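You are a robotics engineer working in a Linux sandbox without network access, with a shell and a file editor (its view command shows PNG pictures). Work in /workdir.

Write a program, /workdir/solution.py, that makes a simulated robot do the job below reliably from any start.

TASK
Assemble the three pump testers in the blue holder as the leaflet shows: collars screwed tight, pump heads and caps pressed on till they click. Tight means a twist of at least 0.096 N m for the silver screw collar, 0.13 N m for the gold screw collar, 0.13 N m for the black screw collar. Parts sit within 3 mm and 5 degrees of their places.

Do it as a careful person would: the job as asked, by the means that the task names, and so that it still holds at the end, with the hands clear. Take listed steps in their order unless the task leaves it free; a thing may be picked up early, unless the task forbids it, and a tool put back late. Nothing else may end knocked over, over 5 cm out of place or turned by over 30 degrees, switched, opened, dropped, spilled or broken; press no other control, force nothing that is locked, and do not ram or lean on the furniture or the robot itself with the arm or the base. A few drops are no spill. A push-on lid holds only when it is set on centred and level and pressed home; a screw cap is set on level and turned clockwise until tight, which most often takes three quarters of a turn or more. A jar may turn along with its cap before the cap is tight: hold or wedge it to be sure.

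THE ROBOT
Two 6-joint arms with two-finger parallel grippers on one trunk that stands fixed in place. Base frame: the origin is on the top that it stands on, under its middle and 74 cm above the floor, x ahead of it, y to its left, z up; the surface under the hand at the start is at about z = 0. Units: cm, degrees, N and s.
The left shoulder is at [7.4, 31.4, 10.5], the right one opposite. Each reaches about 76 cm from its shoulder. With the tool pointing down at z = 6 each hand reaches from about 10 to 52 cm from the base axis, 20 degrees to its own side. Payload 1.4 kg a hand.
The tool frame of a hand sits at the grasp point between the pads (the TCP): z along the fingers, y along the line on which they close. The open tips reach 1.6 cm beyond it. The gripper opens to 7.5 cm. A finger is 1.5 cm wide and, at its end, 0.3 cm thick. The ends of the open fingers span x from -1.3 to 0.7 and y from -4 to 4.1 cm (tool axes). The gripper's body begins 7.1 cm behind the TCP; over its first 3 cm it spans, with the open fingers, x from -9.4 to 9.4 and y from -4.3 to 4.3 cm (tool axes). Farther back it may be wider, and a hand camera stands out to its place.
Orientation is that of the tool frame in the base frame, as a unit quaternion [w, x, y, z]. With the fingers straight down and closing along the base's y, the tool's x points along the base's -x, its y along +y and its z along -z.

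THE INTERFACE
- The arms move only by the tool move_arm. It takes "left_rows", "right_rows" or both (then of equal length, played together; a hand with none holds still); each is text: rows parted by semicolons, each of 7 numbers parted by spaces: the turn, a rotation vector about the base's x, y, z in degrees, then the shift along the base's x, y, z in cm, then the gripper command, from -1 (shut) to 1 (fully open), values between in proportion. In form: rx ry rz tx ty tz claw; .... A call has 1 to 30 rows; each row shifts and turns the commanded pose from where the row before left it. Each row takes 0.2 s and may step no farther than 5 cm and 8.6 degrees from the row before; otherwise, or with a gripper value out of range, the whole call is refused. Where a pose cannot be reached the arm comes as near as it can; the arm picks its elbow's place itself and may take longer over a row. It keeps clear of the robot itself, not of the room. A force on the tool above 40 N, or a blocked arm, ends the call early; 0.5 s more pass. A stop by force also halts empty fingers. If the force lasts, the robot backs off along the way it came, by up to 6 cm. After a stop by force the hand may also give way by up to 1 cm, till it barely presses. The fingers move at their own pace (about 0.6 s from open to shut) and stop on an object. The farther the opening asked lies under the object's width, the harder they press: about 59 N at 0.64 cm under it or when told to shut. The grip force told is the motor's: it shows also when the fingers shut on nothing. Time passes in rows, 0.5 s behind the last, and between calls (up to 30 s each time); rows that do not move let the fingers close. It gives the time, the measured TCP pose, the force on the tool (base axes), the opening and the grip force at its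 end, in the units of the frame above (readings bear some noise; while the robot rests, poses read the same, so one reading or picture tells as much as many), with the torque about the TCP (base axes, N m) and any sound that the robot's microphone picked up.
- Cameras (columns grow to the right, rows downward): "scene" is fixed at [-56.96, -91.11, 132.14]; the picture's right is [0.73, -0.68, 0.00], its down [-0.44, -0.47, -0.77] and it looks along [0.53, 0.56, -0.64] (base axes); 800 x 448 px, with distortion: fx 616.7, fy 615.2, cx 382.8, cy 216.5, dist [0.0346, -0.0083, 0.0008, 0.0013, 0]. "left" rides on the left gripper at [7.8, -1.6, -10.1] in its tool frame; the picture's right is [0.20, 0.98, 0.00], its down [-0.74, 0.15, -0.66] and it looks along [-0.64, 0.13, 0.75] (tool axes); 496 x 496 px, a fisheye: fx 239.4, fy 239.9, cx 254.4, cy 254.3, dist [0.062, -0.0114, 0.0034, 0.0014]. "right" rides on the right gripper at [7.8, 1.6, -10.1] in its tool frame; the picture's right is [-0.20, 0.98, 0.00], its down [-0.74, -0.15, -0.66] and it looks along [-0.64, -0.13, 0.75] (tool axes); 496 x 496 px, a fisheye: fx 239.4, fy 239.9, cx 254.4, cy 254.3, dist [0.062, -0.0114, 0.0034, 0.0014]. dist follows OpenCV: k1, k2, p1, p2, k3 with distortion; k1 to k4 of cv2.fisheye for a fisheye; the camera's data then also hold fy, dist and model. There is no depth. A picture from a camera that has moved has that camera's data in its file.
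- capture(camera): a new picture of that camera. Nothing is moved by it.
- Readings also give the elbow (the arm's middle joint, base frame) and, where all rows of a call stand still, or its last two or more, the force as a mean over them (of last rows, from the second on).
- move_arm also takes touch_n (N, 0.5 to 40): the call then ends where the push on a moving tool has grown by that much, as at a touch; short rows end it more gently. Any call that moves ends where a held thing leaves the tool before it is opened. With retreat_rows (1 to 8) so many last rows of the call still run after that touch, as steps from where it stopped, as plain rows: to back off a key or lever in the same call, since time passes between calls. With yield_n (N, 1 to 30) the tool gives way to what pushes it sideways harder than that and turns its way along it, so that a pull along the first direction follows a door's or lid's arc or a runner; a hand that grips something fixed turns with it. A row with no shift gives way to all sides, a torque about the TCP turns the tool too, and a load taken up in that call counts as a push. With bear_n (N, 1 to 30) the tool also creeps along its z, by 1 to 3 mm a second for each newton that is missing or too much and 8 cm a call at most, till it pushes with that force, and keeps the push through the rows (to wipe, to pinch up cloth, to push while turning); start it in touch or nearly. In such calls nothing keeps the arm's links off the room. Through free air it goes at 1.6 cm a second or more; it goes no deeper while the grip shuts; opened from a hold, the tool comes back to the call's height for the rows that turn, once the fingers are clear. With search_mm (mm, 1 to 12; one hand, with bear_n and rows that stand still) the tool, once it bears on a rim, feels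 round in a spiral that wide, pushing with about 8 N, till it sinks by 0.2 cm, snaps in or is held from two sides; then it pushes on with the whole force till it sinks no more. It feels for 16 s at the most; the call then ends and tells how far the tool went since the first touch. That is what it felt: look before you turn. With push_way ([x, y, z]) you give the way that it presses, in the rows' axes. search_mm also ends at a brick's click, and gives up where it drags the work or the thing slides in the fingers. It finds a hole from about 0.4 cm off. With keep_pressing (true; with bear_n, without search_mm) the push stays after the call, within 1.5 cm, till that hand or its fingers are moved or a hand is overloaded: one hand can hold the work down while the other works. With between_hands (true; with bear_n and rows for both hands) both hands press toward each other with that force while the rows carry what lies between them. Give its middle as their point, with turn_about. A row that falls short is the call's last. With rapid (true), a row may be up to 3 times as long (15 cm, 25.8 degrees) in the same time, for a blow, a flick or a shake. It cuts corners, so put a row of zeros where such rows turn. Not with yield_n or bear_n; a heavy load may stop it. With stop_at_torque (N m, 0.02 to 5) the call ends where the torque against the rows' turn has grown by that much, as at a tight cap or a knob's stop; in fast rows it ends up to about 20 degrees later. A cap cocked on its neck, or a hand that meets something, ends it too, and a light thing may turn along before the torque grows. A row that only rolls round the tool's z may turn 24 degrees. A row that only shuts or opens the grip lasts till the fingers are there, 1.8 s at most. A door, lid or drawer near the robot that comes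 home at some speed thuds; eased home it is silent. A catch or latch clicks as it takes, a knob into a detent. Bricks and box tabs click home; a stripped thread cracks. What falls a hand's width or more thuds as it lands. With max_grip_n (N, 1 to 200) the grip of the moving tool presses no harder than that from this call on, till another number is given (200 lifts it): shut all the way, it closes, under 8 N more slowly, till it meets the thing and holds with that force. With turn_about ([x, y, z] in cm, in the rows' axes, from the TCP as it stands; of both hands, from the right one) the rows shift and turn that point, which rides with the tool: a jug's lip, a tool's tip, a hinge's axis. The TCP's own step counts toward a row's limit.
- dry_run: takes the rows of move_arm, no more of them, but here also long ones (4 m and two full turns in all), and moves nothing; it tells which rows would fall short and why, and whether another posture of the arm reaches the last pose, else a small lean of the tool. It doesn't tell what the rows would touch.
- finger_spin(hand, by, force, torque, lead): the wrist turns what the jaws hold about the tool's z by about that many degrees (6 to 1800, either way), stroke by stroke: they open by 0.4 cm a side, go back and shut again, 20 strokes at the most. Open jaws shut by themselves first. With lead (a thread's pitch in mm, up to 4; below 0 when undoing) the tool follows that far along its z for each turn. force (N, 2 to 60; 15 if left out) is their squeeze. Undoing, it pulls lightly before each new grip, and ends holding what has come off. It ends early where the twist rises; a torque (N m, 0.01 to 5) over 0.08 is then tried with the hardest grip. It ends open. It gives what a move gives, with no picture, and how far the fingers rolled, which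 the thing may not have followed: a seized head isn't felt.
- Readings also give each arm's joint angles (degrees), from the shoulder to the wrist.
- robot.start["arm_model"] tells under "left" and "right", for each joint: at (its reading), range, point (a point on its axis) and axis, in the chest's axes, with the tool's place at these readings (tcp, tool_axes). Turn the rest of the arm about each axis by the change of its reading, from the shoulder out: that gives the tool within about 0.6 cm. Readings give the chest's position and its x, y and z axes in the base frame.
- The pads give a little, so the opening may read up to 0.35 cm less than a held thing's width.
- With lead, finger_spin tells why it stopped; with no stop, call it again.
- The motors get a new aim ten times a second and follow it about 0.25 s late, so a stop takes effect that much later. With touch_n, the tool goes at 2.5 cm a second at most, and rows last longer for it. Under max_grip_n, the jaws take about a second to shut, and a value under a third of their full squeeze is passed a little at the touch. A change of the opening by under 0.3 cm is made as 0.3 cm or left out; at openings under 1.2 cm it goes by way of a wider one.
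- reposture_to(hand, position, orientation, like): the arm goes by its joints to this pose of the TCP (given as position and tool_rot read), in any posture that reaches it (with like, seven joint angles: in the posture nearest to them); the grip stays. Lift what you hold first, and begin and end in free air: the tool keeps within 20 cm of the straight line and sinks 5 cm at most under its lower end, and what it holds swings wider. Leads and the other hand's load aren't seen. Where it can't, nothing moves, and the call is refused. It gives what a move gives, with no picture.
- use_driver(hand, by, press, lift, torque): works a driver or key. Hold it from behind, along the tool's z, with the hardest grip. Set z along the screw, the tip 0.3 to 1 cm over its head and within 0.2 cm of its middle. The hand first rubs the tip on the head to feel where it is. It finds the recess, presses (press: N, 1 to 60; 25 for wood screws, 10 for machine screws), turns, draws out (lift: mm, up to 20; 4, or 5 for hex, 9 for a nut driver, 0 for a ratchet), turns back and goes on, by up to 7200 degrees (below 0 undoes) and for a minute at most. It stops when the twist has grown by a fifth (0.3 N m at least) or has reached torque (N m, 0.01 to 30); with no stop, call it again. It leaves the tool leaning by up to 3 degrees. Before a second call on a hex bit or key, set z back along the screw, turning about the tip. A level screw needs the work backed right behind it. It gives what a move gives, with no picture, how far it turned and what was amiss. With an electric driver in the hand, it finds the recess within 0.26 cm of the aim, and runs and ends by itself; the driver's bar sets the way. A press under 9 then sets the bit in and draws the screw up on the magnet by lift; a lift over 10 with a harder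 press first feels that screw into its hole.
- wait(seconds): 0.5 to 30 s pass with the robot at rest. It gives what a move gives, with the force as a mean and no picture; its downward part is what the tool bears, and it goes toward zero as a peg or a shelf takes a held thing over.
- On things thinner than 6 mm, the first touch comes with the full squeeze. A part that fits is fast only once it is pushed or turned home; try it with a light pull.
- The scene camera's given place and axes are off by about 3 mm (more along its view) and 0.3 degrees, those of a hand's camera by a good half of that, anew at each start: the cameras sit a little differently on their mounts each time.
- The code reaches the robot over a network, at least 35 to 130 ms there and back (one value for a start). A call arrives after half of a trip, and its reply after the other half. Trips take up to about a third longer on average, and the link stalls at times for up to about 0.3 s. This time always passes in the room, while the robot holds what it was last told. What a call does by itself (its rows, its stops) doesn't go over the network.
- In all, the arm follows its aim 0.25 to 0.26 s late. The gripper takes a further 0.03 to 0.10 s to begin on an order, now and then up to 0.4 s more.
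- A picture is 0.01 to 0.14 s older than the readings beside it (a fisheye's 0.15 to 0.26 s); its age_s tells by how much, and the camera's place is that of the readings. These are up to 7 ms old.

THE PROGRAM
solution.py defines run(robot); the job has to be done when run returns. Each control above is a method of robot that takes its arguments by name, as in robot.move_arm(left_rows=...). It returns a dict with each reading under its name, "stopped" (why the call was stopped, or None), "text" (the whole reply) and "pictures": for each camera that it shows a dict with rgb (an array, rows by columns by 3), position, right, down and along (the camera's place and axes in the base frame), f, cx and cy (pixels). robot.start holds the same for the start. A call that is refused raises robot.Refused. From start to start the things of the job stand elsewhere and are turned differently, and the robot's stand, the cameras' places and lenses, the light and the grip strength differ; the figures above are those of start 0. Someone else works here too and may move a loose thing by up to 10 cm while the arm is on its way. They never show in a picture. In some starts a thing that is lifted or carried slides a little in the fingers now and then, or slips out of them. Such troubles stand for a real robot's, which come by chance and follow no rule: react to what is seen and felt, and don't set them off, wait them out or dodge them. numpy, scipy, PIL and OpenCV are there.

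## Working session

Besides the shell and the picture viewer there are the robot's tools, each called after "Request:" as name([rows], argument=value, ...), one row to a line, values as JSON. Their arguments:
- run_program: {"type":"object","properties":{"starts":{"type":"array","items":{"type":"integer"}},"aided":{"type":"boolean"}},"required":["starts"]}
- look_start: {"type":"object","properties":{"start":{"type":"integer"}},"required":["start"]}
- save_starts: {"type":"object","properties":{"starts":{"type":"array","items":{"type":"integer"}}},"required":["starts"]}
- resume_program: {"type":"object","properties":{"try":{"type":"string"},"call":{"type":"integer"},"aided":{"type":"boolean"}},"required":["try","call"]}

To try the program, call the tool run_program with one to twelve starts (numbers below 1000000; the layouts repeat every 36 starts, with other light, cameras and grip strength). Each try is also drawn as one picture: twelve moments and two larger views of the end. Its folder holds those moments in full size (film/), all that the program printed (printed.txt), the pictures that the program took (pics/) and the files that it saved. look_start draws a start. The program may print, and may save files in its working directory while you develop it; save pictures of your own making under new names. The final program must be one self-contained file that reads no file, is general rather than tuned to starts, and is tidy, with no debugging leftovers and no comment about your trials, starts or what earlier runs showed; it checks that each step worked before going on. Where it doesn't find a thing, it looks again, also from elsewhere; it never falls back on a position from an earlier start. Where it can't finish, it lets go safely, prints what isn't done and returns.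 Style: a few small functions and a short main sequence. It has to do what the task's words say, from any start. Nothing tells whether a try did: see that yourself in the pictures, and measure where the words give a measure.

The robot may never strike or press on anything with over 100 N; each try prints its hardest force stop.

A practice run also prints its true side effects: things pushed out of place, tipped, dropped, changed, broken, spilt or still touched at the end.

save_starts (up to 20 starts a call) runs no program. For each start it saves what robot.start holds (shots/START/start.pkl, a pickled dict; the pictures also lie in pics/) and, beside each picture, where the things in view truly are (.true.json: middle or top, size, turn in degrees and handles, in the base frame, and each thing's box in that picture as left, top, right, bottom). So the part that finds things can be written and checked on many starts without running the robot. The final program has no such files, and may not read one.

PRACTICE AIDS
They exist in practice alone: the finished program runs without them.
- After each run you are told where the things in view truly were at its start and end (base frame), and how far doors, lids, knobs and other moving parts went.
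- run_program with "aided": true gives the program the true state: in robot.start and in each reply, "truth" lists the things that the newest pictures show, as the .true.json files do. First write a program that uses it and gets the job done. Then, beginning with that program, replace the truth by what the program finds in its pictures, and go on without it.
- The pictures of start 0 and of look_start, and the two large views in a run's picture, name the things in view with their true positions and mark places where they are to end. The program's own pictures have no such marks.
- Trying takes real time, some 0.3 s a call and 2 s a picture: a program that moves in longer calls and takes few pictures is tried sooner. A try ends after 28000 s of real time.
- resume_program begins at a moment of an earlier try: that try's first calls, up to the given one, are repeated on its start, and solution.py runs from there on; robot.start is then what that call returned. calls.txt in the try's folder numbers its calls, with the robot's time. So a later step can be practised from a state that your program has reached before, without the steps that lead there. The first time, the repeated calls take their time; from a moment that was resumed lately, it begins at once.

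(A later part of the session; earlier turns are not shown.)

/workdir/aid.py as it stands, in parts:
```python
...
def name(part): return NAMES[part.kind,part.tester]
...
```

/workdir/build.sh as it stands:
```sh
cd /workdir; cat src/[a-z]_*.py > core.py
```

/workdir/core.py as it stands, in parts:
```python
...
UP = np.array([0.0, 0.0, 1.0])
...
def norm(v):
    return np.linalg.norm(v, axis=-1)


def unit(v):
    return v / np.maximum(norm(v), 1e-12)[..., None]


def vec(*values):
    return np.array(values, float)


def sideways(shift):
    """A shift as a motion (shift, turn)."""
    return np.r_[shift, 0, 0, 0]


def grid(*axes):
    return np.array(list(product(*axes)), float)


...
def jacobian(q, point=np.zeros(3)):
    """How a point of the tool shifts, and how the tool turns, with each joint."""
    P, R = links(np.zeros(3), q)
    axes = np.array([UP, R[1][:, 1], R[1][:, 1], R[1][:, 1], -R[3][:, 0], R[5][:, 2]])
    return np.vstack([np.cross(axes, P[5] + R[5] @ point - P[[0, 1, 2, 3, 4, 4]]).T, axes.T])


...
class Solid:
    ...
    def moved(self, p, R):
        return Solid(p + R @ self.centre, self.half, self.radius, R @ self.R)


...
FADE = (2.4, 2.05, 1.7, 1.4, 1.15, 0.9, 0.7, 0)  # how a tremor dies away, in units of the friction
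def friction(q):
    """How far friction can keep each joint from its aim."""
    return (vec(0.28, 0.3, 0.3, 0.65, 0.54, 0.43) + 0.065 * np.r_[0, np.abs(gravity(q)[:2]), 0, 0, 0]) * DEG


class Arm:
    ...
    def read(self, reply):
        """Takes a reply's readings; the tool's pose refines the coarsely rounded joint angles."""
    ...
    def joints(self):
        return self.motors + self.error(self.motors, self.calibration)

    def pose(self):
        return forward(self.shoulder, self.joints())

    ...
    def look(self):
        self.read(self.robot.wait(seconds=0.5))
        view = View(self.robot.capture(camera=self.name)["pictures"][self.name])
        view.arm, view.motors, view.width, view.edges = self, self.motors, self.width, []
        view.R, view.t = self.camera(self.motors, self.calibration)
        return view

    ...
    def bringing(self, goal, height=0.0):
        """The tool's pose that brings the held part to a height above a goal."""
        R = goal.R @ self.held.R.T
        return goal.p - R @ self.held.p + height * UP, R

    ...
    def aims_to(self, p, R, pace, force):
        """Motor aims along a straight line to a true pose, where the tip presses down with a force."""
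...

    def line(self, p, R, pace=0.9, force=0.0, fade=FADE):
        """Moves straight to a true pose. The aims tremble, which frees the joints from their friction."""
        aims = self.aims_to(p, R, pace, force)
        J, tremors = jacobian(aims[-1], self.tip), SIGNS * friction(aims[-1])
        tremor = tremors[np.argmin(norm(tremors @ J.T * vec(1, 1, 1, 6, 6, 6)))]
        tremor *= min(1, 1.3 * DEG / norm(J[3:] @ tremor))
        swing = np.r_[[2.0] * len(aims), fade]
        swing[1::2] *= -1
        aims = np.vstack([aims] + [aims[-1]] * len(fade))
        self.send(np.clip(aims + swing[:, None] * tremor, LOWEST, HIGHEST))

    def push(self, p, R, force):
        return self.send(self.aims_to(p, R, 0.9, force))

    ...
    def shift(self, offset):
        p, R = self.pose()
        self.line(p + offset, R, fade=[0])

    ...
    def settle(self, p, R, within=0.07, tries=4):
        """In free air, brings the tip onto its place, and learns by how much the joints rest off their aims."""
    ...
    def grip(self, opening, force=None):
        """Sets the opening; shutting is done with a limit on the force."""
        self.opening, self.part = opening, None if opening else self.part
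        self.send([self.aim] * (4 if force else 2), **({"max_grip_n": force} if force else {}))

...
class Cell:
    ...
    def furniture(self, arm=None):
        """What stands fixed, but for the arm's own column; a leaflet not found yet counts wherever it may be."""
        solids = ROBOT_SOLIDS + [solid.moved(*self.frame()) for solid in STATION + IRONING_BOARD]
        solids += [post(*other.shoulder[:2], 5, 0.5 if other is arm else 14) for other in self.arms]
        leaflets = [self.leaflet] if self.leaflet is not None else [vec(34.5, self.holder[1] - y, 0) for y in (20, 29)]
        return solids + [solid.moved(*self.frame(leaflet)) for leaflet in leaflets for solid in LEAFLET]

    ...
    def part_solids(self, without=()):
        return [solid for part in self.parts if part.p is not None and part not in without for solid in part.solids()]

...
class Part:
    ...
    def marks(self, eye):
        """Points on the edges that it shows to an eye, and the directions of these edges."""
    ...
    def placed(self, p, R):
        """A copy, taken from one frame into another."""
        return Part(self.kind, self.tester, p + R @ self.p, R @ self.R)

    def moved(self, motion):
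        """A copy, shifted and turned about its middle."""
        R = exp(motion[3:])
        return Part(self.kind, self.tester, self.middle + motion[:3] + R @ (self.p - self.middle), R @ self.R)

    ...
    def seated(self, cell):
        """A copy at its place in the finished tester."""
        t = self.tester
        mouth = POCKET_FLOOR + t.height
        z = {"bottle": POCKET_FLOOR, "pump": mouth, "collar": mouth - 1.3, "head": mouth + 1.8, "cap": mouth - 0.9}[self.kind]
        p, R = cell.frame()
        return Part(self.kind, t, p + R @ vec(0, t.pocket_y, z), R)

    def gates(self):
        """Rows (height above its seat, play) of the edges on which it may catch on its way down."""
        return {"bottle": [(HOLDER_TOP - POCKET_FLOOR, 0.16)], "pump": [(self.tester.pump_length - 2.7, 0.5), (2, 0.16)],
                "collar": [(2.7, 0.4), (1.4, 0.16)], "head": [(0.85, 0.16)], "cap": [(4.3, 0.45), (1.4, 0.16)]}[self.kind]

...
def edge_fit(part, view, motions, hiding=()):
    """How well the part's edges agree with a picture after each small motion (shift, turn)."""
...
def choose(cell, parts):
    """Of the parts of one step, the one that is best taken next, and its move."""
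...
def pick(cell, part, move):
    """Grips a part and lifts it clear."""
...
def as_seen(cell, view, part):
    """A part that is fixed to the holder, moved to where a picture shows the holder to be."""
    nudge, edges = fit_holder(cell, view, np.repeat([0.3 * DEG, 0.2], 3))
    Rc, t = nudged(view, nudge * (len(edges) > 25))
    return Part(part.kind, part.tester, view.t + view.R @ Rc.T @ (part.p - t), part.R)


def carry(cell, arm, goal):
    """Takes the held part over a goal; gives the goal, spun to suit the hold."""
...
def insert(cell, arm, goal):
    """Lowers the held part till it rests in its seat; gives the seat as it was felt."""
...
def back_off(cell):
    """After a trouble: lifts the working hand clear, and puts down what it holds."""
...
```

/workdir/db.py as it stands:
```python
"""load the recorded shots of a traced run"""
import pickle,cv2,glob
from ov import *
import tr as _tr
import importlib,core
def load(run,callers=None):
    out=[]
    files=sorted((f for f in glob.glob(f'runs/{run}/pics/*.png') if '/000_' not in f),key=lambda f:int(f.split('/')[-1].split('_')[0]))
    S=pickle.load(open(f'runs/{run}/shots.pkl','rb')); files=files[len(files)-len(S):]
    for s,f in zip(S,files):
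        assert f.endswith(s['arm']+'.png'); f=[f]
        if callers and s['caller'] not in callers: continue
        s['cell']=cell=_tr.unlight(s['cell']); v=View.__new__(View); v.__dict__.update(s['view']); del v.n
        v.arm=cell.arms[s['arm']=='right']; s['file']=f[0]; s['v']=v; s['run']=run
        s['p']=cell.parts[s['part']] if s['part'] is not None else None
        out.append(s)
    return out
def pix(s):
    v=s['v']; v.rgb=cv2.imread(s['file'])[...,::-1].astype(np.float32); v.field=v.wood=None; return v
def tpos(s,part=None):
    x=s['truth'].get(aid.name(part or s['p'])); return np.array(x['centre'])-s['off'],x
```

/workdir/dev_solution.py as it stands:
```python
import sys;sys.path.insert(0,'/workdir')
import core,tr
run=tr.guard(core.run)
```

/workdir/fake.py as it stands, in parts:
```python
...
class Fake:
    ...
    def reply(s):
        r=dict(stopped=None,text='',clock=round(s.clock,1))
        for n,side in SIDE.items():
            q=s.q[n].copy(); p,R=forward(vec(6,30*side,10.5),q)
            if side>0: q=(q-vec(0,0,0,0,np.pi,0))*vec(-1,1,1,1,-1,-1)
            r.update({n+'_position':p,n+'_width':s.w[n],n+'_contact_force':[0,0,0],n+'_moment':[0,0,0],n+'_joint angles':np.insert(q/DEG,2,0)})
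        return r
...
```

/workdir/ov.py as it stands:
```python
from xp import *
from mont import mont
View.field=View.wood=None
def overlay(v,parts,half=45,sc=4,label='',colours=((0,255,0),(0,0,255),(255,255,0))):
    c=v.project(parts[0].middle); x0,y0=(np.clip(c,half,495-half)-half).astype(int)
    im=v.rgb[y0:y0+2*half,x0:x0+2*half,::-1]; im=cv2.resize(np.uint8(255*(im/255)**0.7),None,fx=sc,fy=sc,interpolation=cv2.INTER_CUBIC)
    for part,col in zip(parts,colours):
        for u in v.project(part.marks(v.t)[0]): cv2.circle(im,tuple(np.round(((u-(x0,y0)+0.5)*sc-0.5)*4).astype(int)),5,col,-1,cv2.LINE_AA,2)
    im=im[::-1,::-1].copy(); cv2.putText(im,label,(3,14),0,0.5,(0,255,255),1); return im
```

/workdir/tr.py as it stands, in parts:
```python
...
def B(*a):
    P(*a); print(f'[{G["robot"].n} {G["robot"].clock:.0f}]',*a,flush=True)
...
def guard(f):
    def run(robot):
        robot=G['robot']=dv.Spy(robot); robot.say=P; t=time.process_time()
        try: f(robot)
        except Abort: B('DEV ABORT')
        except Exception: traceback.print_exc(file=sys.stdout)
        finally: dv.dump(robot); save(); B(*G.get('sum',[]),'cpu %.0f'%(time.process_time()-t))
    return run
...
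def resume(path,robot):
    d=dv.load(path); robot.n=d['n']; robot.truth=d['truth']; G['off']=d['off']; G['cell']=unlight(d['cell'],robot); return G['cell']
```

View /workdir/v/a.png

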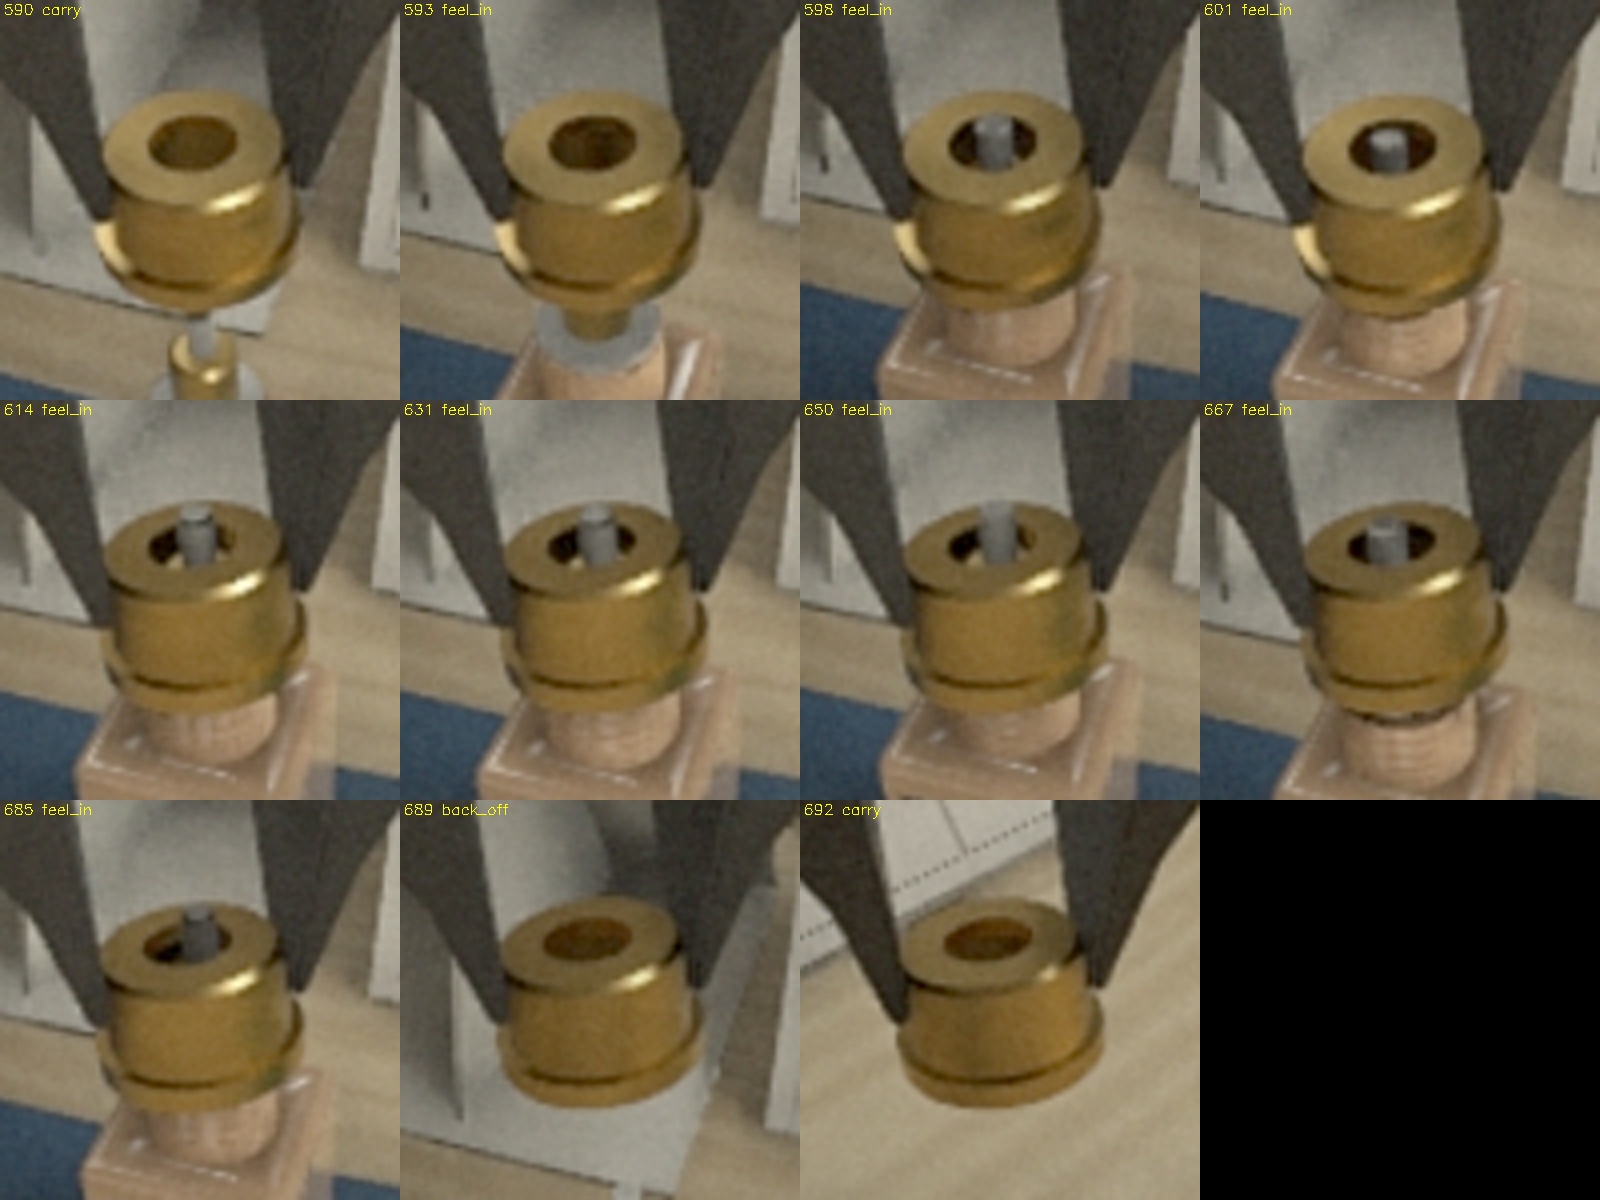

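```bash
cd /workdir; python3 - <<'E'
def sub(f,a,b):
    s=open(f).read(); assert s.count(a)==1,(f,a,s.count(a)); open(f,'w').write(s.replace(a,b))
f='src/b_arm.py'
sub(f,'''    def line(self, p, R, pace=0.9, force=0.0, fade=FADE):
        """Moves straight to a true pose. The aims tremble, which frees the joints from their friction."""
        aims = self.aims_to(p, R, pace, force)
''','''    def tremble(self, aims, fade):
        """Plays aims with a tremor on them, which frees the joints from their friction."""
''')
sub(f,'''    def push(self, p, R, force):''','''    def line(self, p, R, pace=0.9, force=0.0, fade=FADE):
        self.tremble(self.aims_to(p, R, pace, force), fade)

    def stir(self, offsets):
        """Leads the aim through small offsets from where it is."""
        self.tremble(self.aim + offsets @ np.linalg.inv(jacobian(self.joints(), self.tip))[:, :3].T, [0])

    def push(self, p, R, force):''')
E
sh build.sh
cat > solution.py <<'E'
import sys;sys.path.insert(0,'/workdir')
import core,tr,aid
from core import *
from tr import B
def main(robot):
    cell=tr.resume('/workdir/runs/023_start19/ck_499.pkl',robot)
    part=[p for p in cell.parts if str(p)=='foundation collar'][0]; bot=[p for p in cell.parts if str(p)=='foundation bottle'][0]
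    def truth(arm):
        arm.look(); T=robot.truth; R=arm.pose()[1]; L=np.array([unit(np.cross(UP,R[:,1])),R[:,1],UP])
        return f"rel {L@(np.array(T[aid.name(part)]['centre'])-T[aid.name(bot)]['centre']-vec(0,0,5.6))} tilt {T[aid.name(part)]['tilt']}"
    for G,off in ((30,-0.3),(200,-0.3),(200,0.35),(30,0.35)):
        _,move=choose(cell,[part]); pick(cell,part,move); arm=move.arm; arm.grip(0,G)
        goal=carry(cell,arm,part.seated(cell)); arm.settle(*arm.bringing(goal,3.2)); arm.settle(*arm.bringing(goal,1.9))
        R=arm.pose()[1]; level=unit(np.cross(UP,R[:,1])); aim=goal.moved(sideways(off*level)); arm.settle(*arm.bringing(aim,1.9))
        B('grip',G,off,'w',arm.width,arm.reply[arm.name+'_finger_force'],truth(arm))
        for F in (0.8,1.5,2.2,3,4):
            arm.line(*arm.bringing(aim,1.4),0.25,F); d=part.p-goal.p
            B('  F',F,'h %.2f along %.2f'%(d[2]-1.4,d@level),truth(arm))
        arm.line(*arm.bringing(aim,2.0)); back_off(cell)
run=tr.guard(main)
E
grep -n "^499\|^ *499\|^500" runs/023_start19/calls.txt | cut -c1-150
```

```text
499:499 844.2 s capture
500:500 848.8 s move_arm
```

Request:
resume_program(try="023_start19", call=499, aided=true)

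```text
start 19: the program ran to its end; ended at 1157 s after 197 calls; force stops 0; side effects: none; picture: runs/024_start19/film.png
truly, at the start (base frame, cm): serum tester bottle middle [21.0, -18.0, 4.1], turned -156.0 degrees; short dip tube pump middle [38.0, 38.0, 8.5], turned -90.0 degrees; foundation tester bottle middle [33.9, -39.7, 4.6], turned 45.0 degrees; medium dip tube pump middle [38.0, 50.0, 8.0], turned -90.0 degrees; cleanser tester bottle middle [31.0, -15.8, 5.3], turned -156.0 degrees; long dip tube pump middle [38.0, 44.0, 7.3], turned -90.0 degrees; silver screw collar middle [10.7, -9.3, 0.9], turned -125.0 degrees; silver pump head middle [29.2, 32.5, 0.8], turned 1.0 degrees; silver rimmed cap middle [16.9, 9.5, 1.4], turned 87.0 degrees; gold screw collar middle [27.9, -22.4, 0.9], turned 170.0 degrees; gold pump head middle [22.6, 34.9, 0.8], turned 28.0 degrees; gold rimmed cap middle [15.0, 16.7, 1.6], turned -100.0 degrees; black screw collar middle [13.9, 0.2, 0.9], turned 141.0 degrees; black pump head middle [19.5, 24.1, 0.8], turned 162.0 degrees; black rimmed cap middle [34.2, -28.4, 1.8], turned 40.0 degrees; tester leaflet middle [53.4, -10.0, 13.3], turned -90.0 degrees
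truly, at the end (base frame, cm): serum tester bottle middle [31.6, 21.5, 4.7], turned -92.0 degrees; short dip tube pump middle [31.6, 21.5, 6.5], turned -131.0 degrees; foundation tester bottle middle [31.6, 13.0, 5.2], turned 90.0 degrees; medium dip tube pump middle [31.5, 13.0, 7.0], turned -176.0 degrees; cleanser tester bottle middle [31.6, 4.5, 5.9], turned -92.0 degrees; silver screw collar middle [31.6, 21.5, 8.4], turned -67.0 degrees; silver pump head middle [29.2, 32.5, 0.8], turned 1.0 degrees; silver rimmed cap middle [16.9, 9.5, 1.4], turned 87.0 degrees; gold screw collar middle [31.7, -10.2, 0.9], turned 129.0 degrees; gold pump head middle [22.6, 34.9, 0.8], turned 28.0 degrees; gold rimmed cap middle [15.0, 16.7, 1.6], turned -100.0 degrees; black screw collar middle [31.6, 4.5, 10.8], turned 163.0 degrees; black pump head middle [19.5, 24.1, 0.8], turned 162.0 degrees; black rimmed cap middle [34.2, -28.4, 1.8], turned 40.0 degrees; tester leaflet middle [53.4, -10.0, 13.3], turned -90.0 degrees; brown shipping carton left top flap middle [70.5, 1.5, 0.8], turned to 0.0 degrees (shut 90.0, open 0.0)
truly, parts that move: brown shipping carton left top flap turns from 90 (shut) to 0 (open) degrees: 0 at the start, 0 to 0 on the way, 0 at the end
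[521 886] grip 30 -0.3 w 2.6 27.0 rel [-0.33 -0.3   0.5 ] tilt 0
[524 890]   F 0.8 h 0.04 along -0.24 rel [-0.33 -0.3   0.1 ] tilt 0
[527 894]   F 1.5 h 0.02 along -0.26 rel [-0.33 -0.3   0.1 ] tilt 0
[530 897]   F 2.2 h 0.03 along -0.27 rel [-0.33 -0.3   0.1 ] tilt 1
[533 901]   F 3 h 0.01 along -0.24 rel [-0.33 -0.3   0.1 ] tilt 1
[536 905]   F 4 h -0.01 along -0.26 rel [-0.33 -0.3   0.1 ] tilt 1
[570 965] grip 200 -0.3 w 2.62 55.2 rel [-0.05  0.09  0.7 ] tilt 0
[573 969]   F 0.8 h -0.05 along -0.30 rel [-0.19  0.12  0.1 ] tilt 0
[576 972]   F 1.5 h -0.07 along -0.26 rel [-0.15  0.26  0.1 ] tilt 0
[579 976]   F 2.2 h -0.09 along -0.25 rel [-0.15  0.26  0.1 ] tilt 0
[582 980]   F 3 h -0.10 along -0.25 rel [-0.15  0.26  0.1 ] tilt 0
[585 983]   F 4 h -0.10 along -0.29 rel [-0.1   0.17  0.1 ] tilt 0
[620 1044] grip 200 0.35 w 2.6 55.1 rel [ 0.51 -0.03  0.6 ] tilt 1
[623 1048]   F 0.8 h 0.02 along 0.35 rel [ 0.51 -0.03  0.1 ] tilt 1
[626 1052]   F 1.5 h -0.01 along 0.36 rel [0.54 0.06 0.1 ] tilt 1
[629 1056]   F 2.2 h 0.01 along 0.39 rel [0.53 0.06 0.1 ] tilt 1
[632 1059]   F 3 h -0.01 along 0.37 rel [0.53 0.06 0.1 ] tilt 1
[635 1063]   F 4 h -0.01 along 0.39 rel [0.53 0.06 0.1 ] tilt 1
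[668 1117] grip 30 0.35 w 2.6 27.8 rel [ 0.48 -0.13  0.5 ] tilt 1
[671 1121]   F 0.8 h 0.03 along 0.35 rel [ 0.39 -0.1   0.1 ] tilt 1
[674 1125]   F 1.5 h 0.02 along 0.33 rel [ 0.39 -0.1   0.1 ] tilt 2
[677 1129]   F 2.2 h 0.04 along 0.34 rel [ 0.39 -0.1   0.1 ] tilt 2
[680 1132]   F 3 h -0.02 along 0.39 rel [ 0.41 -0.01  0.  ] tilt 4
[683 1136]   F 4 h -0.06 along 0.42 rel [ 0.41 -0.01  0.  ] tilt 5
[696 1157] cpu 6
```

```bash
cd /workdir; cat > solution.py <<'E'
import sys;sys.path.insert(0,'/workdir')
import core,tr,aid
from core import *
from tr import B
def spiral(step,pitch,radius):
    s=np.arange(step,np.pi*radius**2/pitch,step); r=np.sqrt(s*pitch/np.pi); a=2*np.pi*r/pitch
    return np.c_[r*np.cos(a),r*np.sin(a),0*r]
def main(robot):
    cell=tr.resume('/workdir/runs/023_start19/ck_499.pkl',robot)
    part=[p for p in cell.parts if str(p)=='foundation collar'][0]; bot=[p for p in cell.parts if str(p)=='foundation bottle'][0]
    def truth(arm):
        arm.look(); T=robot.truth; R=arm.pose()[1]; L=np.array([unit(np.cross(UP,R[:,1])),R[:,1],UP])
        return f"rel {L@(np.array(T[aid.name(part)]['centre'])-T[aid.name(bot)]['centre']-vec(0,0,5.6))} tilt {T[aid.name(part)]['tilt']}"
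    _,move=choose(cell,[part]); pick(cell,part,move); arm=move.arm; arm.grip(0,200)
    goal=carry(cell,arm,part.seated(cell)); arm.settle(*arm.bringing(goal,3.2)); arm.settle(*arm.bringing(goal,1.9))
    R=arm.pose()[1]; L=np.array([unit(np.cross(UP,R[:,1])),R[:,1],UP])
    def trial(off,F,step,pitch):
        aim=goal.moved(sideways(vec(*off,0)@L)); arm.settle(*arm.bringing(aim,1.9))
        arm.line(*arm.bringing(aim,1.4),0.25,F,fade=FADE[4:]); S=np.vstack([[0,0,0],spiral(step,pitch,0.7)])@L; hs=[]
        for i in range(0,len(S)-1,12):
            d=L@(part.p-goal.p)-1.4*UP; hs.append('%.2f'%d[2])
            if d[2]<-0.45: break
            arm.stir(S[i+1:i+13]-S[i])
        B(off,F,step,pitch,' '.join(hs),'at',d[:2],truth(arm))
        arm.line(*arm.pose()); d=part.p-goal.p; arm.shift((1.9-d[2])*UP)
        return d*vec(1,1,0)
    goal=goal.moved(sideways(trial((0,0),2.5,0.09,0.16)))
    for F,step,pitch in((2.5,0.09,0.16),(2.5,0.15,0.16),(3.5,0.15,0.12)):
        for off in((0,0),(-0.3,0),(0.3,0),(0,0.3),(-0.25,-0.25),(0.4,0.2)): trial(off,F,step,pitch)
run=tr.guard(main)
E
```

```text
(no output)
```

Request:
resume_program(try="023_start19", call=499, aided=true)

```text
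start 19: the program ran to its end; ended at 1290 s after 213 calls; force stops 0; side effects: pt collar foundation is still touched; picture: runs/025_start19/film.png
truly, at the start (base frame, cm): serum tester bottle middle [21.0, -18.0, 4.1], turned -156.0 degrees; short dip tube pump middle [38.0, 38.0, 8.5], turned -90.0 degrees; foundation tester bottle middle [33.9, -39.7, 4.6], turned 45.0 degrees; medium dip tube pump middle [38.0, 50.0, 8.0], turned -90.0 degrees; cleanser tester bottle middle [31.0, -15.8, 5.3], turned -156.0 degrees; long dip tube pump middle [38.0, 44.0, 7.3], turned -90.0 degrees; silver screw collar middle [10.7, -9.3, 0.9], turned -125.0 degrees; silver pump head middle [29.2, 32.5, 0.8], turned 1.0 degrees; silver rimmed cap middle [16.9, 9.5, 1.4], turned 87.0 degrees; gold screw collar middle [27.9, -22.4, 0.9], turned 170.0 degrees; gold pump head middle [22.6, 34.9, 0.8], turned 28.0 degrees; gold rimmed cap middle [15.0, 16.7, 1.6], turned -100.0 degrees; black screw collar middle [13.9, 0.2, 0.9], turned 141.0 degrees; black pump head middle [19.5, 24.1, 0.8], turned 162.0 degrees; black rimmed cap middle [34.2, -28.4, 1.8], turned 40.0 degrees; tester leaflet middle [53.4, -10.0, 13.3], turned -90.0 degrees
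truly, at the end (base frame, cm): serum tester bottle middle [31.6, 21.5, 4.7], turned -92.0 degrees; short dip tube pump middle [31.6, 21.5, 6.5], turned -131.0 degrees; foundation tester bottle middle [31.5, 13.1, 6.2], turned 90.0 degrees; medium dip tube pump middle [31.4, 13.1, 7.9], turned -179.0 degrees; cleanser tester bottle middle [31.6, 4.5, 5.9], turned -92.0 degrees; silver screw collar middle [31.6, 21.5, 8.4], turned -67.0 degrees; silver pump head middle [29.2, 32.5, 0.8], turned 1.0 degrees; silver rimmed cap middle [16.9, 9.5, 1.4], turned 87.0 degrees; gold screw collar middle [31.4, 13.2, 10.9], turned 177.0 degrees; gold pump head middle [22.6, 34.9, 0.8], turned 28.0 degrees; gold rimmed cap middle [15.0, 16.7, 1.6], turned -100.0 degrees; black screw collar middle [31.6, 4.5, 10.8], turned 163.0 degrees; black pump head middle [19.5, 24.1, 0.8], turned 162.0 degrees; black rimmed cap middle [34.2, -28.4, 1.8], turned 40.0 degrees; carton leaflet middle [50.6, 36.0, 13.3], turned 90.0 degrees; tester leaflet middle [53.4, -10.0, 13.3], turned -90.0 degrees
truly, parts that move: brown shipping carton front top flap turns from 90 (shut) to 0 (open) degrees: 0 at the start, 0 to 0 on the way, 0 at the end; brown shipping carton left top flap turns from 90 (shut) to 0 (open) degrees: 0 at the start, 0 to 0 on the way, 0 at the end
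[529 910] (0, 0) 2.5 0.09 0.16 0.08 0.08 0.07 0.08 0.09 -0.13 -0.72 at [ 0.12 -0.03] rel [-0.07 -0.13 -0.9 ] tilt 1
[539 930] (0, 0) 2.5 0.09 0.16 -0.37 -0.54 at [0.16 0.05] rel [ 0.03 -0.1  -0.8 ] tilt 1
[549 951] (-0.3, 0) 2.5 0.09 0.16 -0.37 -0.48 at [-0.29 -0.01] rel [-0.1  -0.02 -0.8 ] tilt 2
[561 978] (0.3, 0) 2.5 0.09 0.16 -0.15 -0.42 -0.39 -0.53 at [ 0.28 -0.  ] rel [ 0.03 -0.09 -0.8 ] tilt 1
[570 995] (0, 0.3) 2.5 0.09 0.16 -0.49 at [0.3  0.16] rel [ 0.    0.01 -0.8 ] tilt 1
[582 1022] (-0.25, -0.25) 2.5 0.09 0.16 -0.23 -0.41 -0.34 -0.46 at [-0.38 -0.14] rel [-0.17 -0.15 -0.8 ] tilt 3
[592 1042] (0.4, 0.2) 2.5 0.09 0.16 -0.28 -0.51 at [0.46 0.16] rel [ 0.12 -0.06 -0.9 ] tilt 2
[602 1063] (0, 0) 2.5 0.15 0.16 -0.40 -0.48 at [ 0.3  -0.02] rel [ 0.15 -0.17 -0.8 ] tilt 2
[613 1087] (-0.3, 0) 2.5 0.15 0.16 -0.38 -0.42 -0.52 at [-0.32 -0.11] rel [-0.17 -0.16 -0.8 ] tilt 3
[624 1110] (0.3, 0) 2.5 0.15 0.16 -0.32 -0.41 -0.48 at [ 0.32 -0.09] rel [ 0.15 -0.17 -0.8 ] tilt 2
[634 1131] (0, 0.3) 2.5 0.15 0.16 -0.35 -0.52 at [0.35 0.14] rel [ 0.03 -0.09 -0.8 ] tilt 1
[646 1158] (-0.25, -0.25) 2.5 0.15 0.16 -0.29 -0.36 -0.44 -0.47 at [-0.25  0.05] rel [-0.19 -0.04 -0.8 ] tilt 2
[657 1181] (0.4, 0.2) 2.5 0.15 0.16 -0.24 -0.45 -0.51 at [0.55 0.02] rel [ 0.22 -0.04 -0.8 ] tilt 3
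[667 1202] (0, 0) 3.5 0.15 0.12 -0.44 -0.65 at [0.3  0.12] rel [ 0.12 -0.06 -0.8 ] tilt 1
[674 1215] (-0.3, 0) 3.5 0.15 0.12 -0.57 at [-0.22 -0.01] rel [-0.17 -0.14 -0.9 ] tilt 2
[683 1233] (0.3, 0) 3.5 0.15 0.12 -0.45 at [0.33 0.05] rel [ 0.15 -0.16 -0.8 ] tilt 2
[692 1250] (0, 0.3) 3.5 0.15 0.12 -0.45 at [0.23 0.09] rel [ 0.03 -0.09 -0.8 ] tilt 1
[701 1268] (-0.25, -0.25) 3.5 0.15 0.12 -0.46 at [-0.2  -0.08] rel [-0.17 -0.15 -0.8 ] tilt 2
[710 1286] (0.4, 0.2) 3.5 0.15 0.12 -0.47 at [0.41 0.08] rel [ 0.12 -0.07 -0.8 ] tilt 2
[712 1290] cpu 2
```

```bash
cd /workdir; cp dev_solution.py solution.py; cat > k3.py <<'E'
import sys
from db import *
np.set_printoptions(linewidth=220,suppress=True,precision=2,sign=' ')
rows={}
for run in sys.argv[1:]:
  for s in load(run,('feel_in','carry','truth')):
    c=s['cell']; arm=s['v'].arm; p=arm.part
    if not p or p.kind=='bottle': continue
    g=p.seated(c)
    if norm((p.p-g.p)[:2])>1: continue
    bot=[x for x in c.parts if x.kind=='bottle' and x.tester is p.tester][0]; T=s['truth']
    tp,tb=T[aid.name(p)],T.get(aid.name(bot))
    if tp['n']!=s['n'] or tp['tilt']>2: continue
    h=(p.p-g.p)[2]
    if h<g.gates()[-1][0]+0.2: continue
    v=pix(s); R=arm.pose()[1]; L=np.array([unit(np.cross(UP,R[:,1])),R[:,1],UP])
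    true=np.array(tp['centre'])-tb['centre']; 
    tg=p.middle-true-bot.middle   # true shift of the bottle, relative to the hold as believed
    a=as_seen(c,v,g).p-g.p
    stack=[x for x in c.parts if x.tester is p.tester and x.done]
    def joint(shift,parts):
        M=grid(np.arange(-.5,.51,.04),np.arange(-.5,.51,.04))@np.c_[L[:2],np.zeros((2,3))]; tot=0
        for x in parts:
            hid=c.furniture()+c.part_solids([x]); y=x.placed(shift,np.eye(3))
            tot=tot+edge_fit(y,v,M,hid)*len(y.marks(v.t)[0])**0.5
        return shift+M[tot.argmax(),:3]
    est=dict(raw=0*a,seen=a,bot=joint(0*a,[bot]),botz=joint(a,[bot]),stack=joint(0*a,stack))
    print(run[4:],s['n'],s['caller'][:4],f'{str(p):18s} {arm.name[0]} h {h:4.1f} z {(tg[2]):5.2f}',' '.join(f'{k} {(L@(e-tg))[:2]}' for k,e in est.items()),'%.2f'%a[2])
    for k,e in est.items(): rows.setdefault((p.kind,s['caller']=='carry',k),[]).append(L@(e-tg))
for k,e in rows.items(): e=np.array(e); print(k,len(e),'mean',e.mean(0),'sd',e.std(0))
E
python3 k3.py 023_start8 023_start19 024_start19 > o1.txt; grep -v "carr\|^(" o1.txt | cut -c1-190; grep "^(" o1.txt
```

```text
start8 194 feel serum pump         l h  7.8 z  0.11 raw [-0.02 -0.25] seen [-0.08 -0.15] bot [ 0.04 -0.19] botz [ 0.02 -0.17] stack [ 0.04 -0.19] -0.06
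start8 200 feel serum pump         l h  6.1 z  0.14 raw [-0.06 -0.24] seen [-0.11 -0.14] bot [ 0.08 -0.18] botz [-0.01 -0.16] stack [ 0.08 -0.18] -0.08
start8 203 feel serum pump         l h  2.5 z  0.16 raw [-0.17 -0.13] seen [-0.2  -0.06] bot [ 0.01 -0.11] botz [-0.02 -0.12] stack [ 0.01 -0.11] -0.06
start8 229 feel foundation pump    l h  8.8 z  0.19 raw [-0.09 -0.14] seen [-0.08 -0.16] bot [-0.07 -0.16] botz [-0.06 -0.18] stack [-0.07 -0.16] 0.03
start8 236 feel foundation pump    l h  7.3 z  0.19 raw [-0.15 -0.11] seen [-0.08 -0.12] bot [-0.09 -0.13] botz [-0.02 -0.14] stack [-0.09 -0.13] 0.08
start8 239 feel foundation pump    l h  2.5 z  0.19 raw [-0.16 -0.13] seen [-0.11 -0.12] bot [ 0.02 -0.23] botz [ 0.03 -0.22] stack [ 0.02 -0.23] 0.01
start8 266 feel cleanser pump      l h 10.1 z  0.31 raw [ 0.16 -0.23] seen [ 0.16 -0.23] bot [-0.02 -0.13] botz [-0.02 -0.13] stack [-0.02 -0.13] 0.00
start8 273 feel cleanser pump      l h  8.6 z  0.25 raw [ 0.09 -0.19] seen [ 0.04 -0.18] bot [-0.01 -0.13] botz [ 0.06 -0.16] stack [-0.01 -0.13] 0.11
start8 276 feel cleanser pump      l h  2.4 z  0.18 raw [-0.03 -0.13] seen [-0.04 -0.09] bot [-0.25 -0.03] botz [-0.22 -0.07] stack [-0.25 -0.03] -0.02
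start8 306 feel serum collar       r h  2.8 z -0.35 raw [ 0.03  0.1 ] seen [ 0.01  0.21] bot [ 0.05  0.16] botz [ 0.07  0.15] stack [ 0.13  0.16] 0.01
start8 311 feel serum collar       r h  1.6 z -0.38 raw [ 0.15 -0.04] seen [ 0.08  0.11] bot [-0.07  0.06] botz [-0.06  0.09] stack [-0.07  0.06] 0.02
start8 314 feel serum collar       r h  2.1 z -0.46 raw [ 0.08 -0.04] seen [-0.03  0.11] bot [ 0.06  0.1 ] botz [-0.17  0.05] stack [-0.14  0.06] -0.00
start8 417 feel cleanser collar    r h  3.2 z -0.34 raw [ 0.27 -0.03] seen [ 0.17 -0.07] bot [ 0.21 -0.05] botz [ 0.15 -0.05] stack [ 0.29 -0.01] -0.14
start8 427 feel cleanser collar    r h  1.8 z -0.37 raw [ 0.25  0.03] seen [ 0.12  0.03] bot [ 0.23  0.05] botz [ 0.14  0.05] stack [ 0.23  0.05] -0.12
start8 522 feel foundation collar  r h  3.1 z  0.17 raw [-0.22 -0.09] seen [-0.32  0.04] bot [-0.28  0.01] botz [-0.34 -0.02] stack [-0.24  0.01] -0.14
start8 529 feel foundation collar  r h  1.6 z  0.15 raw [-0.16 -0.03] seen [-0.26  0.05] bot [-0.06  0.19] botz [-0.16  0.15] stack [-0.1   0.15] -0.18
start8 532 feel foundation collar  r h  1.8 z  0.14 raw [-0.16 -0.  ] seen [-0.29  0.11] bot [-0.06  0.26] botz [-0.11  0.21] stack [ 0.02  0.14] -0.16
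start8 593 feel foundation collar  r h  3.1 z  0.03 raw [-0.19 -0.06] seen [-0.27 -0.02] bot [-0.25  0.  ] botz [-0.37 -0.04] stack [-0.25  0.  ] -0.16
start8 601 feel foundation collar  r h  1.9 z  0.01 raw [-0.11 -0.08] seen [-0.22 -0.02] bot [-0.21 -0.02] botz [-0.2 -0. ] stack [ 0.07  0.02] -0.14
start8 714 feel foundation collar  r h  3.1 z -0.09 raw [ 0.03 -0.18] seen [-0.06 -0.19] bot [-0.07 -0.12] botz [-0.16 -0.13] stack [-0.07 -0.12] -0.13
start8 724 feel foundation collar  r h  1.9 z -0.05 raw [ 0.05 -0.14] seen [-0.09 -0.2 ] bot [-0.09 -0.12] botz [ 0.17 -0.1 ] stack [ 0.19 -0.08] -0.14
start8 842 feel cleanser head      l h  1.2 z  0.03 raw [-0.03 -0.23] seen [ 0.16 -0.18] bot [-0.21 -0.05] botz [-0.26 -0.04] stack [ 0.03 -0.05] 0.26
start8 878 feel foundation head    l h  1.1 z -0.11 raw [ 0.12 -0.2 ] seen [ 0.12 -0.21] bot [ 0.14 -0.3 ] botz [ 0.18 -0.31] stack [ 0.14 -0.14] 0.07
start8 926 feel foundation head    r h  1.3 z -0.35 raw [ 0.3  -0.06] seen [ 0.2  -0.08] bot [ 0.52  0.04] botz [ 0.46  0.02] stack [ 0.32 -0.04] -0.13
start19 215 feel serum pump         l h  7.7 z  0.12 raw [-0.37 -0.16] seen [-0.42 -0.12] bot [-0.27 -0.1 ] botz [-0.24 -0.1 ] stack [-0.27 -0.1 ] 0.02
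start19 220 feel serum pump         l h  6.3 z  0.12 raw [-0.18 -0.09] seen [-0.27 -0.04] bot [-0.12  0.01] botz [-0.09  0.02] stack [-0.12  0.01] 0.02
start19 223 feel serum pump         l h  2.5 z  0.17 raw [-0.17 -0.14] seen [-0.3  -0.05] bot [-0.55  0.04] botz [-0.56  0.05] stack [-0.55  0.04] 0.01
start19 249 feel foundation pump    l h  8.7 z  0.06 raw [-0.33 -0.22] seen [-0.14 -0.19] bot [-0.23 -0.12] botz [-0.12 -0.13] stack [-0.23 -0.12] 0.15
start19 256 feel foundation pump    l h  7.4 z  0.09 raw [-0.31 -0.17] seen [-0.11 -0.15] bot [-0.17 -0.07] botz [-0.09 -0.09] stack [-0.17 -0.07] 0.11
start19 259 feel foundation pump    l h  2.6 z  0.11 raw [-0.26 -0.29] seen [-0.14 -0.16] bot [-0.16 -0.15] botz [-0.04 -0.14] stack [-0.16 -0.15] 0.11
start19 285 feel cleanser pump      l h 10.1 z  0.10 raw [-0.24 -0.25] seen [-0.25 -0.21] bot [-0.14 -0.19] botz [-0.15 -0.19] stack [-0.14 -0.19] 0.02
start19 290 feel cleanser pump      l h  8.6 z  0.04 raw [-0.21 -0.22] seen [-0.23 -0.16] bot [-0.15 -0.12] botz [-0.13 -0.14] stack [-0.15 -0.12] 0.05
start19 293 feel cleanser pump      l h  2.4 z  0.07 raw [-0.07 -0.16] seen [-0.04  0.01] bot [-0.05 -0.02] botz [ 0.06 -0.05] stack [-0.05 -0.02] 0.11
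start19 319 feel serum collar       l h  3.2 z -0.17 raw [ 0.08  0.15] seen [ 0.06  0.11] bot [ 0.1   0.09] botz [ 0.16  0.09] stack [ 0.18  0.01] 0.13
start19 323 feel serum collar       l h  1.9 z -0.23 raw [-0.04  0.14] seen [ 0.04  0.04] bot [ 0.06  0.08] botz [ 0.14  0.06] stack [-0.22  0.  ] 0.12
start19 326 feel serum collar       l h  1.9 z -0.24 raw [ 0.03  0.16] seen [ 0.1   0.06] bot [-0.19  0.02] botz [ 0.2   0.08] stack [-0.03 -0.02] 0.13
start19 416 feel cleanser collar    l h  3.2 z -0.32 raw [-0.01 -0.07] seen [ 0.04 -0.04] bot [ 0.17 -0.05] botz [ 0.22 -0.06] stack [ 0.17 -0.01] 0.08
start19 421 feel cleanser collar    l h  1.8 z -0.25 raw [ 0.07 -0.08] seen [ 0.06 -0.04] bot [ 0.09 -0.06] botz [ 0.08 -0.06] stack [ 0.13 -0.02] 0.09
start19 424 feel cleanser collar    l h  1.9 z -0.30 raw [ 0.04 -0.2 ] seen [ 0.05 -0.12] bot [ 0.06 -0.14] botz [ 0.07 -0.14] stack [-0.02 -0.14] 0.09
start19 515 feel foundation collar  l h  3.2 z -0.10 raw [-0.13 -0.22] seen [-0.19 -0.11] bot [-0.03 -0.2 ] botz [-0.01 -0.21] stack [-0.07 -0.08] 0.03
start19 519 feel foundation collar  l h  1.8 z -0.02 raw [-0.16 -0.36] seen [-0.22 -0.17] bot [-0.02 -0.3 ] botz [ 0.   -0.31] stack [-0.38 -0.14] 0.05
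start19 522 feel foundation collar  l h  1.8 z -0.06 raw [-0.11 -0.3 ] seen [-0.22 -0.16] bot [-0.05 -0.28] botz [ 0.04 -0.3 ] stack [-0.05 -0.28] 0.06
start19 648 feel foundation collar  l h  3.0 z -0.12 raw [ 0.19  0.13] seen [ 0.1  0.1] bot [ 0.33 -0.05] botz [ 0.04 -0.  ] stack [ 0.17 -0.05] -0.05
start19 652 feel foundation collar  l h  1.7 z -0.13 raw [ 0.11  0.12] seen [ 0.    0.06] bot [-0.03 -0.06] botz [-0.06 -0.04] stack [ 0.21 -0.1 ] -0.05
start19 655 feel foundation collar  l h  1.9 z -0.03 raw [ 0.17  0.21] seen [ 0.16  0.22] bot [ 0.31 -0.01] botz [ 0.3  0. ] stack [ 0.19 -0.01] 0.01
start19 745 feel serum head         l h  1.3 z -0.10 raw [-0.   -0.12] seen [-0.01 -0.15] bot [-0.22 -0.06] botz [-0.15 -0.09] stack [-0.02 -0.1 ] 0.16
start19 780 feel foundation head    l h  1.3 z -0.19 raw [ 0.26 -0.01] seen [ 0.12 -0.03] bot [ 0.44  0.01] botz [ 0.46 -0.01] stack [ 0.24  0.01] -0.03
start19 814 feel cleanser head      l h  1.3 z -0.26 raw [ 0.33 -0.13] seen [ 0.21 -0.07] bot [ 0.47 -0.07] botz [ 0.43 -0.05] stack [ 0.27 -0.03] -0.04
start19 856 feel cleanser cap       r h  4.7 z -0.27 raw [ 0.38  0.15] seen [ 0.38  0.15] bot [-0.08  0.21] botz [-0.08  0.21] stack [ 0.72  0.41] -0.00
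start19 862 feel cleanser cap       r h  3.4 z -0.27 raw [ 0.34  0.21] seen [ 0.34  0.21] bot [-0.12  0.27] botz [-0.12  0.27] stack [ 0.84  0.55] -0.00
start19 865 feel cleanser cap       r h  2.0 z -0.24 raw [ 0.23  0.03] seen [ 0.23  0.03] bot [-0.11  0.17] botz [-0.07  0.17] stack [-0.11  0.17] -0.00
start19 899 feel serum cap          l h  4.8 z  0.06 raw [-0.19 -0.33] seen [-0.19 -0.33] bot [-0.69 -0.83] botz [-0.69 -0.83] stack [-0.09  0.05] 0.00
start19 903 feel serum cap          l h  3.3 z -0.02 raw [-0.12 -0.38] seen [-0.12 -0.38] bot [-0.62 -0.88] botz [-0.62 -0.88] stack [-0.26 -0.08] 0.00
start19 906 feel serum cap          l h  2.0 z -0.49 raw [-0.12 -0.43] seen [-0.12 -0.43] bot [-0.62 -0.93] botz [-0.62 -0.93] stack [ 0.38 -0.21] 0.00
start19 936 feel foundation cap     l h  4.5 z -0.13 raw [ 0.52 -0.02] seen [ 0.36 -0.16] bot [ 0.98 -0.08] botz [ 0.58 -0.06] stack [ 0.3  -0.04] 0.11
start19 940 feel foundation cap     l h  3.6 z -0.14 raw [ 0.48 -0.03] seen [ 0.33 -0.13] bot [ 0.94 -0.09] botz [ 0.31  0.01] stack [ 0.3  -0.01] 0.13
start19 943 feel foundation cap     l h  1.9 z -0.17 raw [ 0.43  0.03] seen [ 0.26 -0.1 ] bot [ 0.33  0.01] botz [ 0.36  0.04] stack [ 0.25  0.01] 0.13
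start19 521 trut foundation collar  l h  1.9 z -0.02 raw [-0.04 -0.26] seen [ 0.03 -0.08] bot [ 0.02 -0.24] botz [ 0.13 -0.26] stack [-0.34 -0.08] 0.11
start19 570 trut foundation collar  l h  1.9 z -0.18 raw [ 0.2   0.05] seen [ 0.08  0.  ] bot [ 0.1  -0.05] botz [ 0.1  -0.06] stack [ 0.3  -0.09] -0.02
start19 620 trut foundation collar  l h  1.9 z -0.07 raw [ 0.16 -0.01] seen [-0.   -0.04] bot [ 0.42 -0.07] botz [ 0.42 -0.1 ] stack [ 0.42 -0.07] -0.03
start19 668 trut foundation collar  l h  1.9 z  0.01 raw [ 0.09 -0.09] seen [-0.1  -0.12] bot [ 0.31 -0.15] botz [ 0.32 -0.14] stack [ 0.31 -0.15] -0.00
('pump', True, 'raw') 5 mean [-0.04 -0.1  -0.19] sd [ 0.16  0.07  0.07]
('pump', True, 'seen') 5 mean [-0.09 -0.14 -0.17] sd [ 0.18  0.08  0.09]
('pump', True, 'bot') 5 mean [-0.03 -0.16 -0.19] sd [ 0.12  0.1   0.07]
('pump', True, 'botz') 5 mean [-0.03 -0.16 -0.17] sd [ 0.08  0.1   0.09]
('pump', True, 'stack') 5 mean [-0.03 -0.16 -0.19] sd [ 0.12  0.1   0.07]
('pump', False, 'raw') 18 mean [-0.14 -0.18 -0.14] sd [ 0.14  0.06  0.07]
('pump', False, 'seen') 18 mean [-0.13 -0.13 -0.11] sd [ 0.13  0.06  0.1 ]
('pump', False, 'bot') 18 mean [-0.12 -0.11 -0.14] sd [ 0.14  0.07  0.07]
('pump', False, 'botz') 18 mean [-0.09 -0.12 -0.11] sd [ 0.14  0.07  0.1 ]
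('pump', False, 'stack') 18 mean [-0.12 -0.11 -0.14] sd [ 0.14  0.07  0.07]
('collar', True, 'raw') 13 mean [ 0.03 -0.11  0.11] sd [ 0.17  0.13  0.15]
('collar', True, 'seen') 13 mean [-0.02 -0.03  0.09] sd [ 0.13  0.13  0.21]
('collar', True, 'bot') 13 mean [ 0.01 -0.04  0.11] sd [ 0.13  0.1   0.15]
('collar', True, 'botz') 13 mean [-0.02 -0.04  0.09] sd [ 0.16  0.11  0.21]
('collar', True, 'stack') 13 mean [ 0.02 -0.04  0.11] sd [ 0.14  0.08  0.15]
('collar', False, 'raw') 28 mean [ 0.02 -0.04  0.13] sd [ 0.14  0.14  0.17]
('collar', False, 'seen') 28 mean [-0.04 -0.    0.12] sd [ 0.15  0.11  0.23]
('collar', False, 'bot') 28 mean [ 0.04 -0.03  0.13] sd [ 0.17  0.13  0.17]
('collar', False, 'botz') 28 mean [ 0.04 -0.04  0.11] sd [ 0.19  0.13  0.23]
('collar', False, 'stack') 28 mean [ 0.04 -0.03  0.13] sd [ 0.2   0.1   0.17]
('head', True, 'raw') 5 mean [ 0.19 -0.07  0.18] sd [ 0.11  0.09  0.13]
('head', True, 'seen') 5 mean [ 0.19 -0.13  0.19] sd [ 0.06  0.09  0.01]
('head', True, 'bot') 5 mean [ 0.23 -0.09  0.18] sd [ 0.27  0.15  0.13]
('head', True, 'botz') 5 mean [ 0.26 -0.1   0.19] sd [ 0.19  0.15  0.01]
('head', True, 'stack') 5 mean [ 0.25 -0.06  0.18] sd [ 0.11  0.08  0.13]
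('head', False, 'raw') 6 mean [ 0.16 -0.12  0.16] sd [ 0.14  0.07  0.12]
('head', False, 'seen') 6 mean [ 0.13 -0.12  0.21] sd [ 0.07  0.06  0.03]
('head', False, 'bot') 6 mean [ 0.19 -0.07  0.16] sd [ 0.31  0.11  0.12]
('head', False, 'botz') 6 mean [ 0.19 -0.08  0.21] sd [ 0.29  0.11  0.03]
('head', False, 'stack') 6 mean [ 0.16 -0.06  0.16] sd [ 0.13  0.05  0.12]
('cap', True, 'raw') 3 mean [ 0.17 -0.09  0.14] sd [ 0.31  0.1   0.12]
('cap', True, 'seen') 3 mean [ 0.12 -0.09  0.18] sd [ 0.27  0.1   0.15]
('cap', True, 'bot') 3 mean [ 0.2  -0.11  0.14] sd [ 0.69  0.47  0.12]
('cap', True, 'botz') 3 mean [ 0.09 -0.1   0.18] sd [ 0.59  0.47  0.15]
('cap', True, 'stack') 3 mean [ 0.18  0.09  0.14] sd [ 0.39  0.21  0.12]
('cap', False, 'raw') 9 mean [ 0.22 -0.09  0.19] sd [ 0.27  0.22  0.15]
('cap', False, 'seen') 9 mean [ 0.16 -0.13  0.23] sd [ 0.22  0.21  0.15]
('cap', False, 'bot') 9 mean [ 0.   -0.24  0.19] sd [ 0.6   0.47  0.15]
('cap', False, 'botz') 9 mean [-0.11 -0.22  0.23] sd [ 0.44  0.48  0.15]
('cap', False, 'stack') 9 mean [ 0.26  0.09  0.18] sd [ 0.35  0.23  0.15]
```

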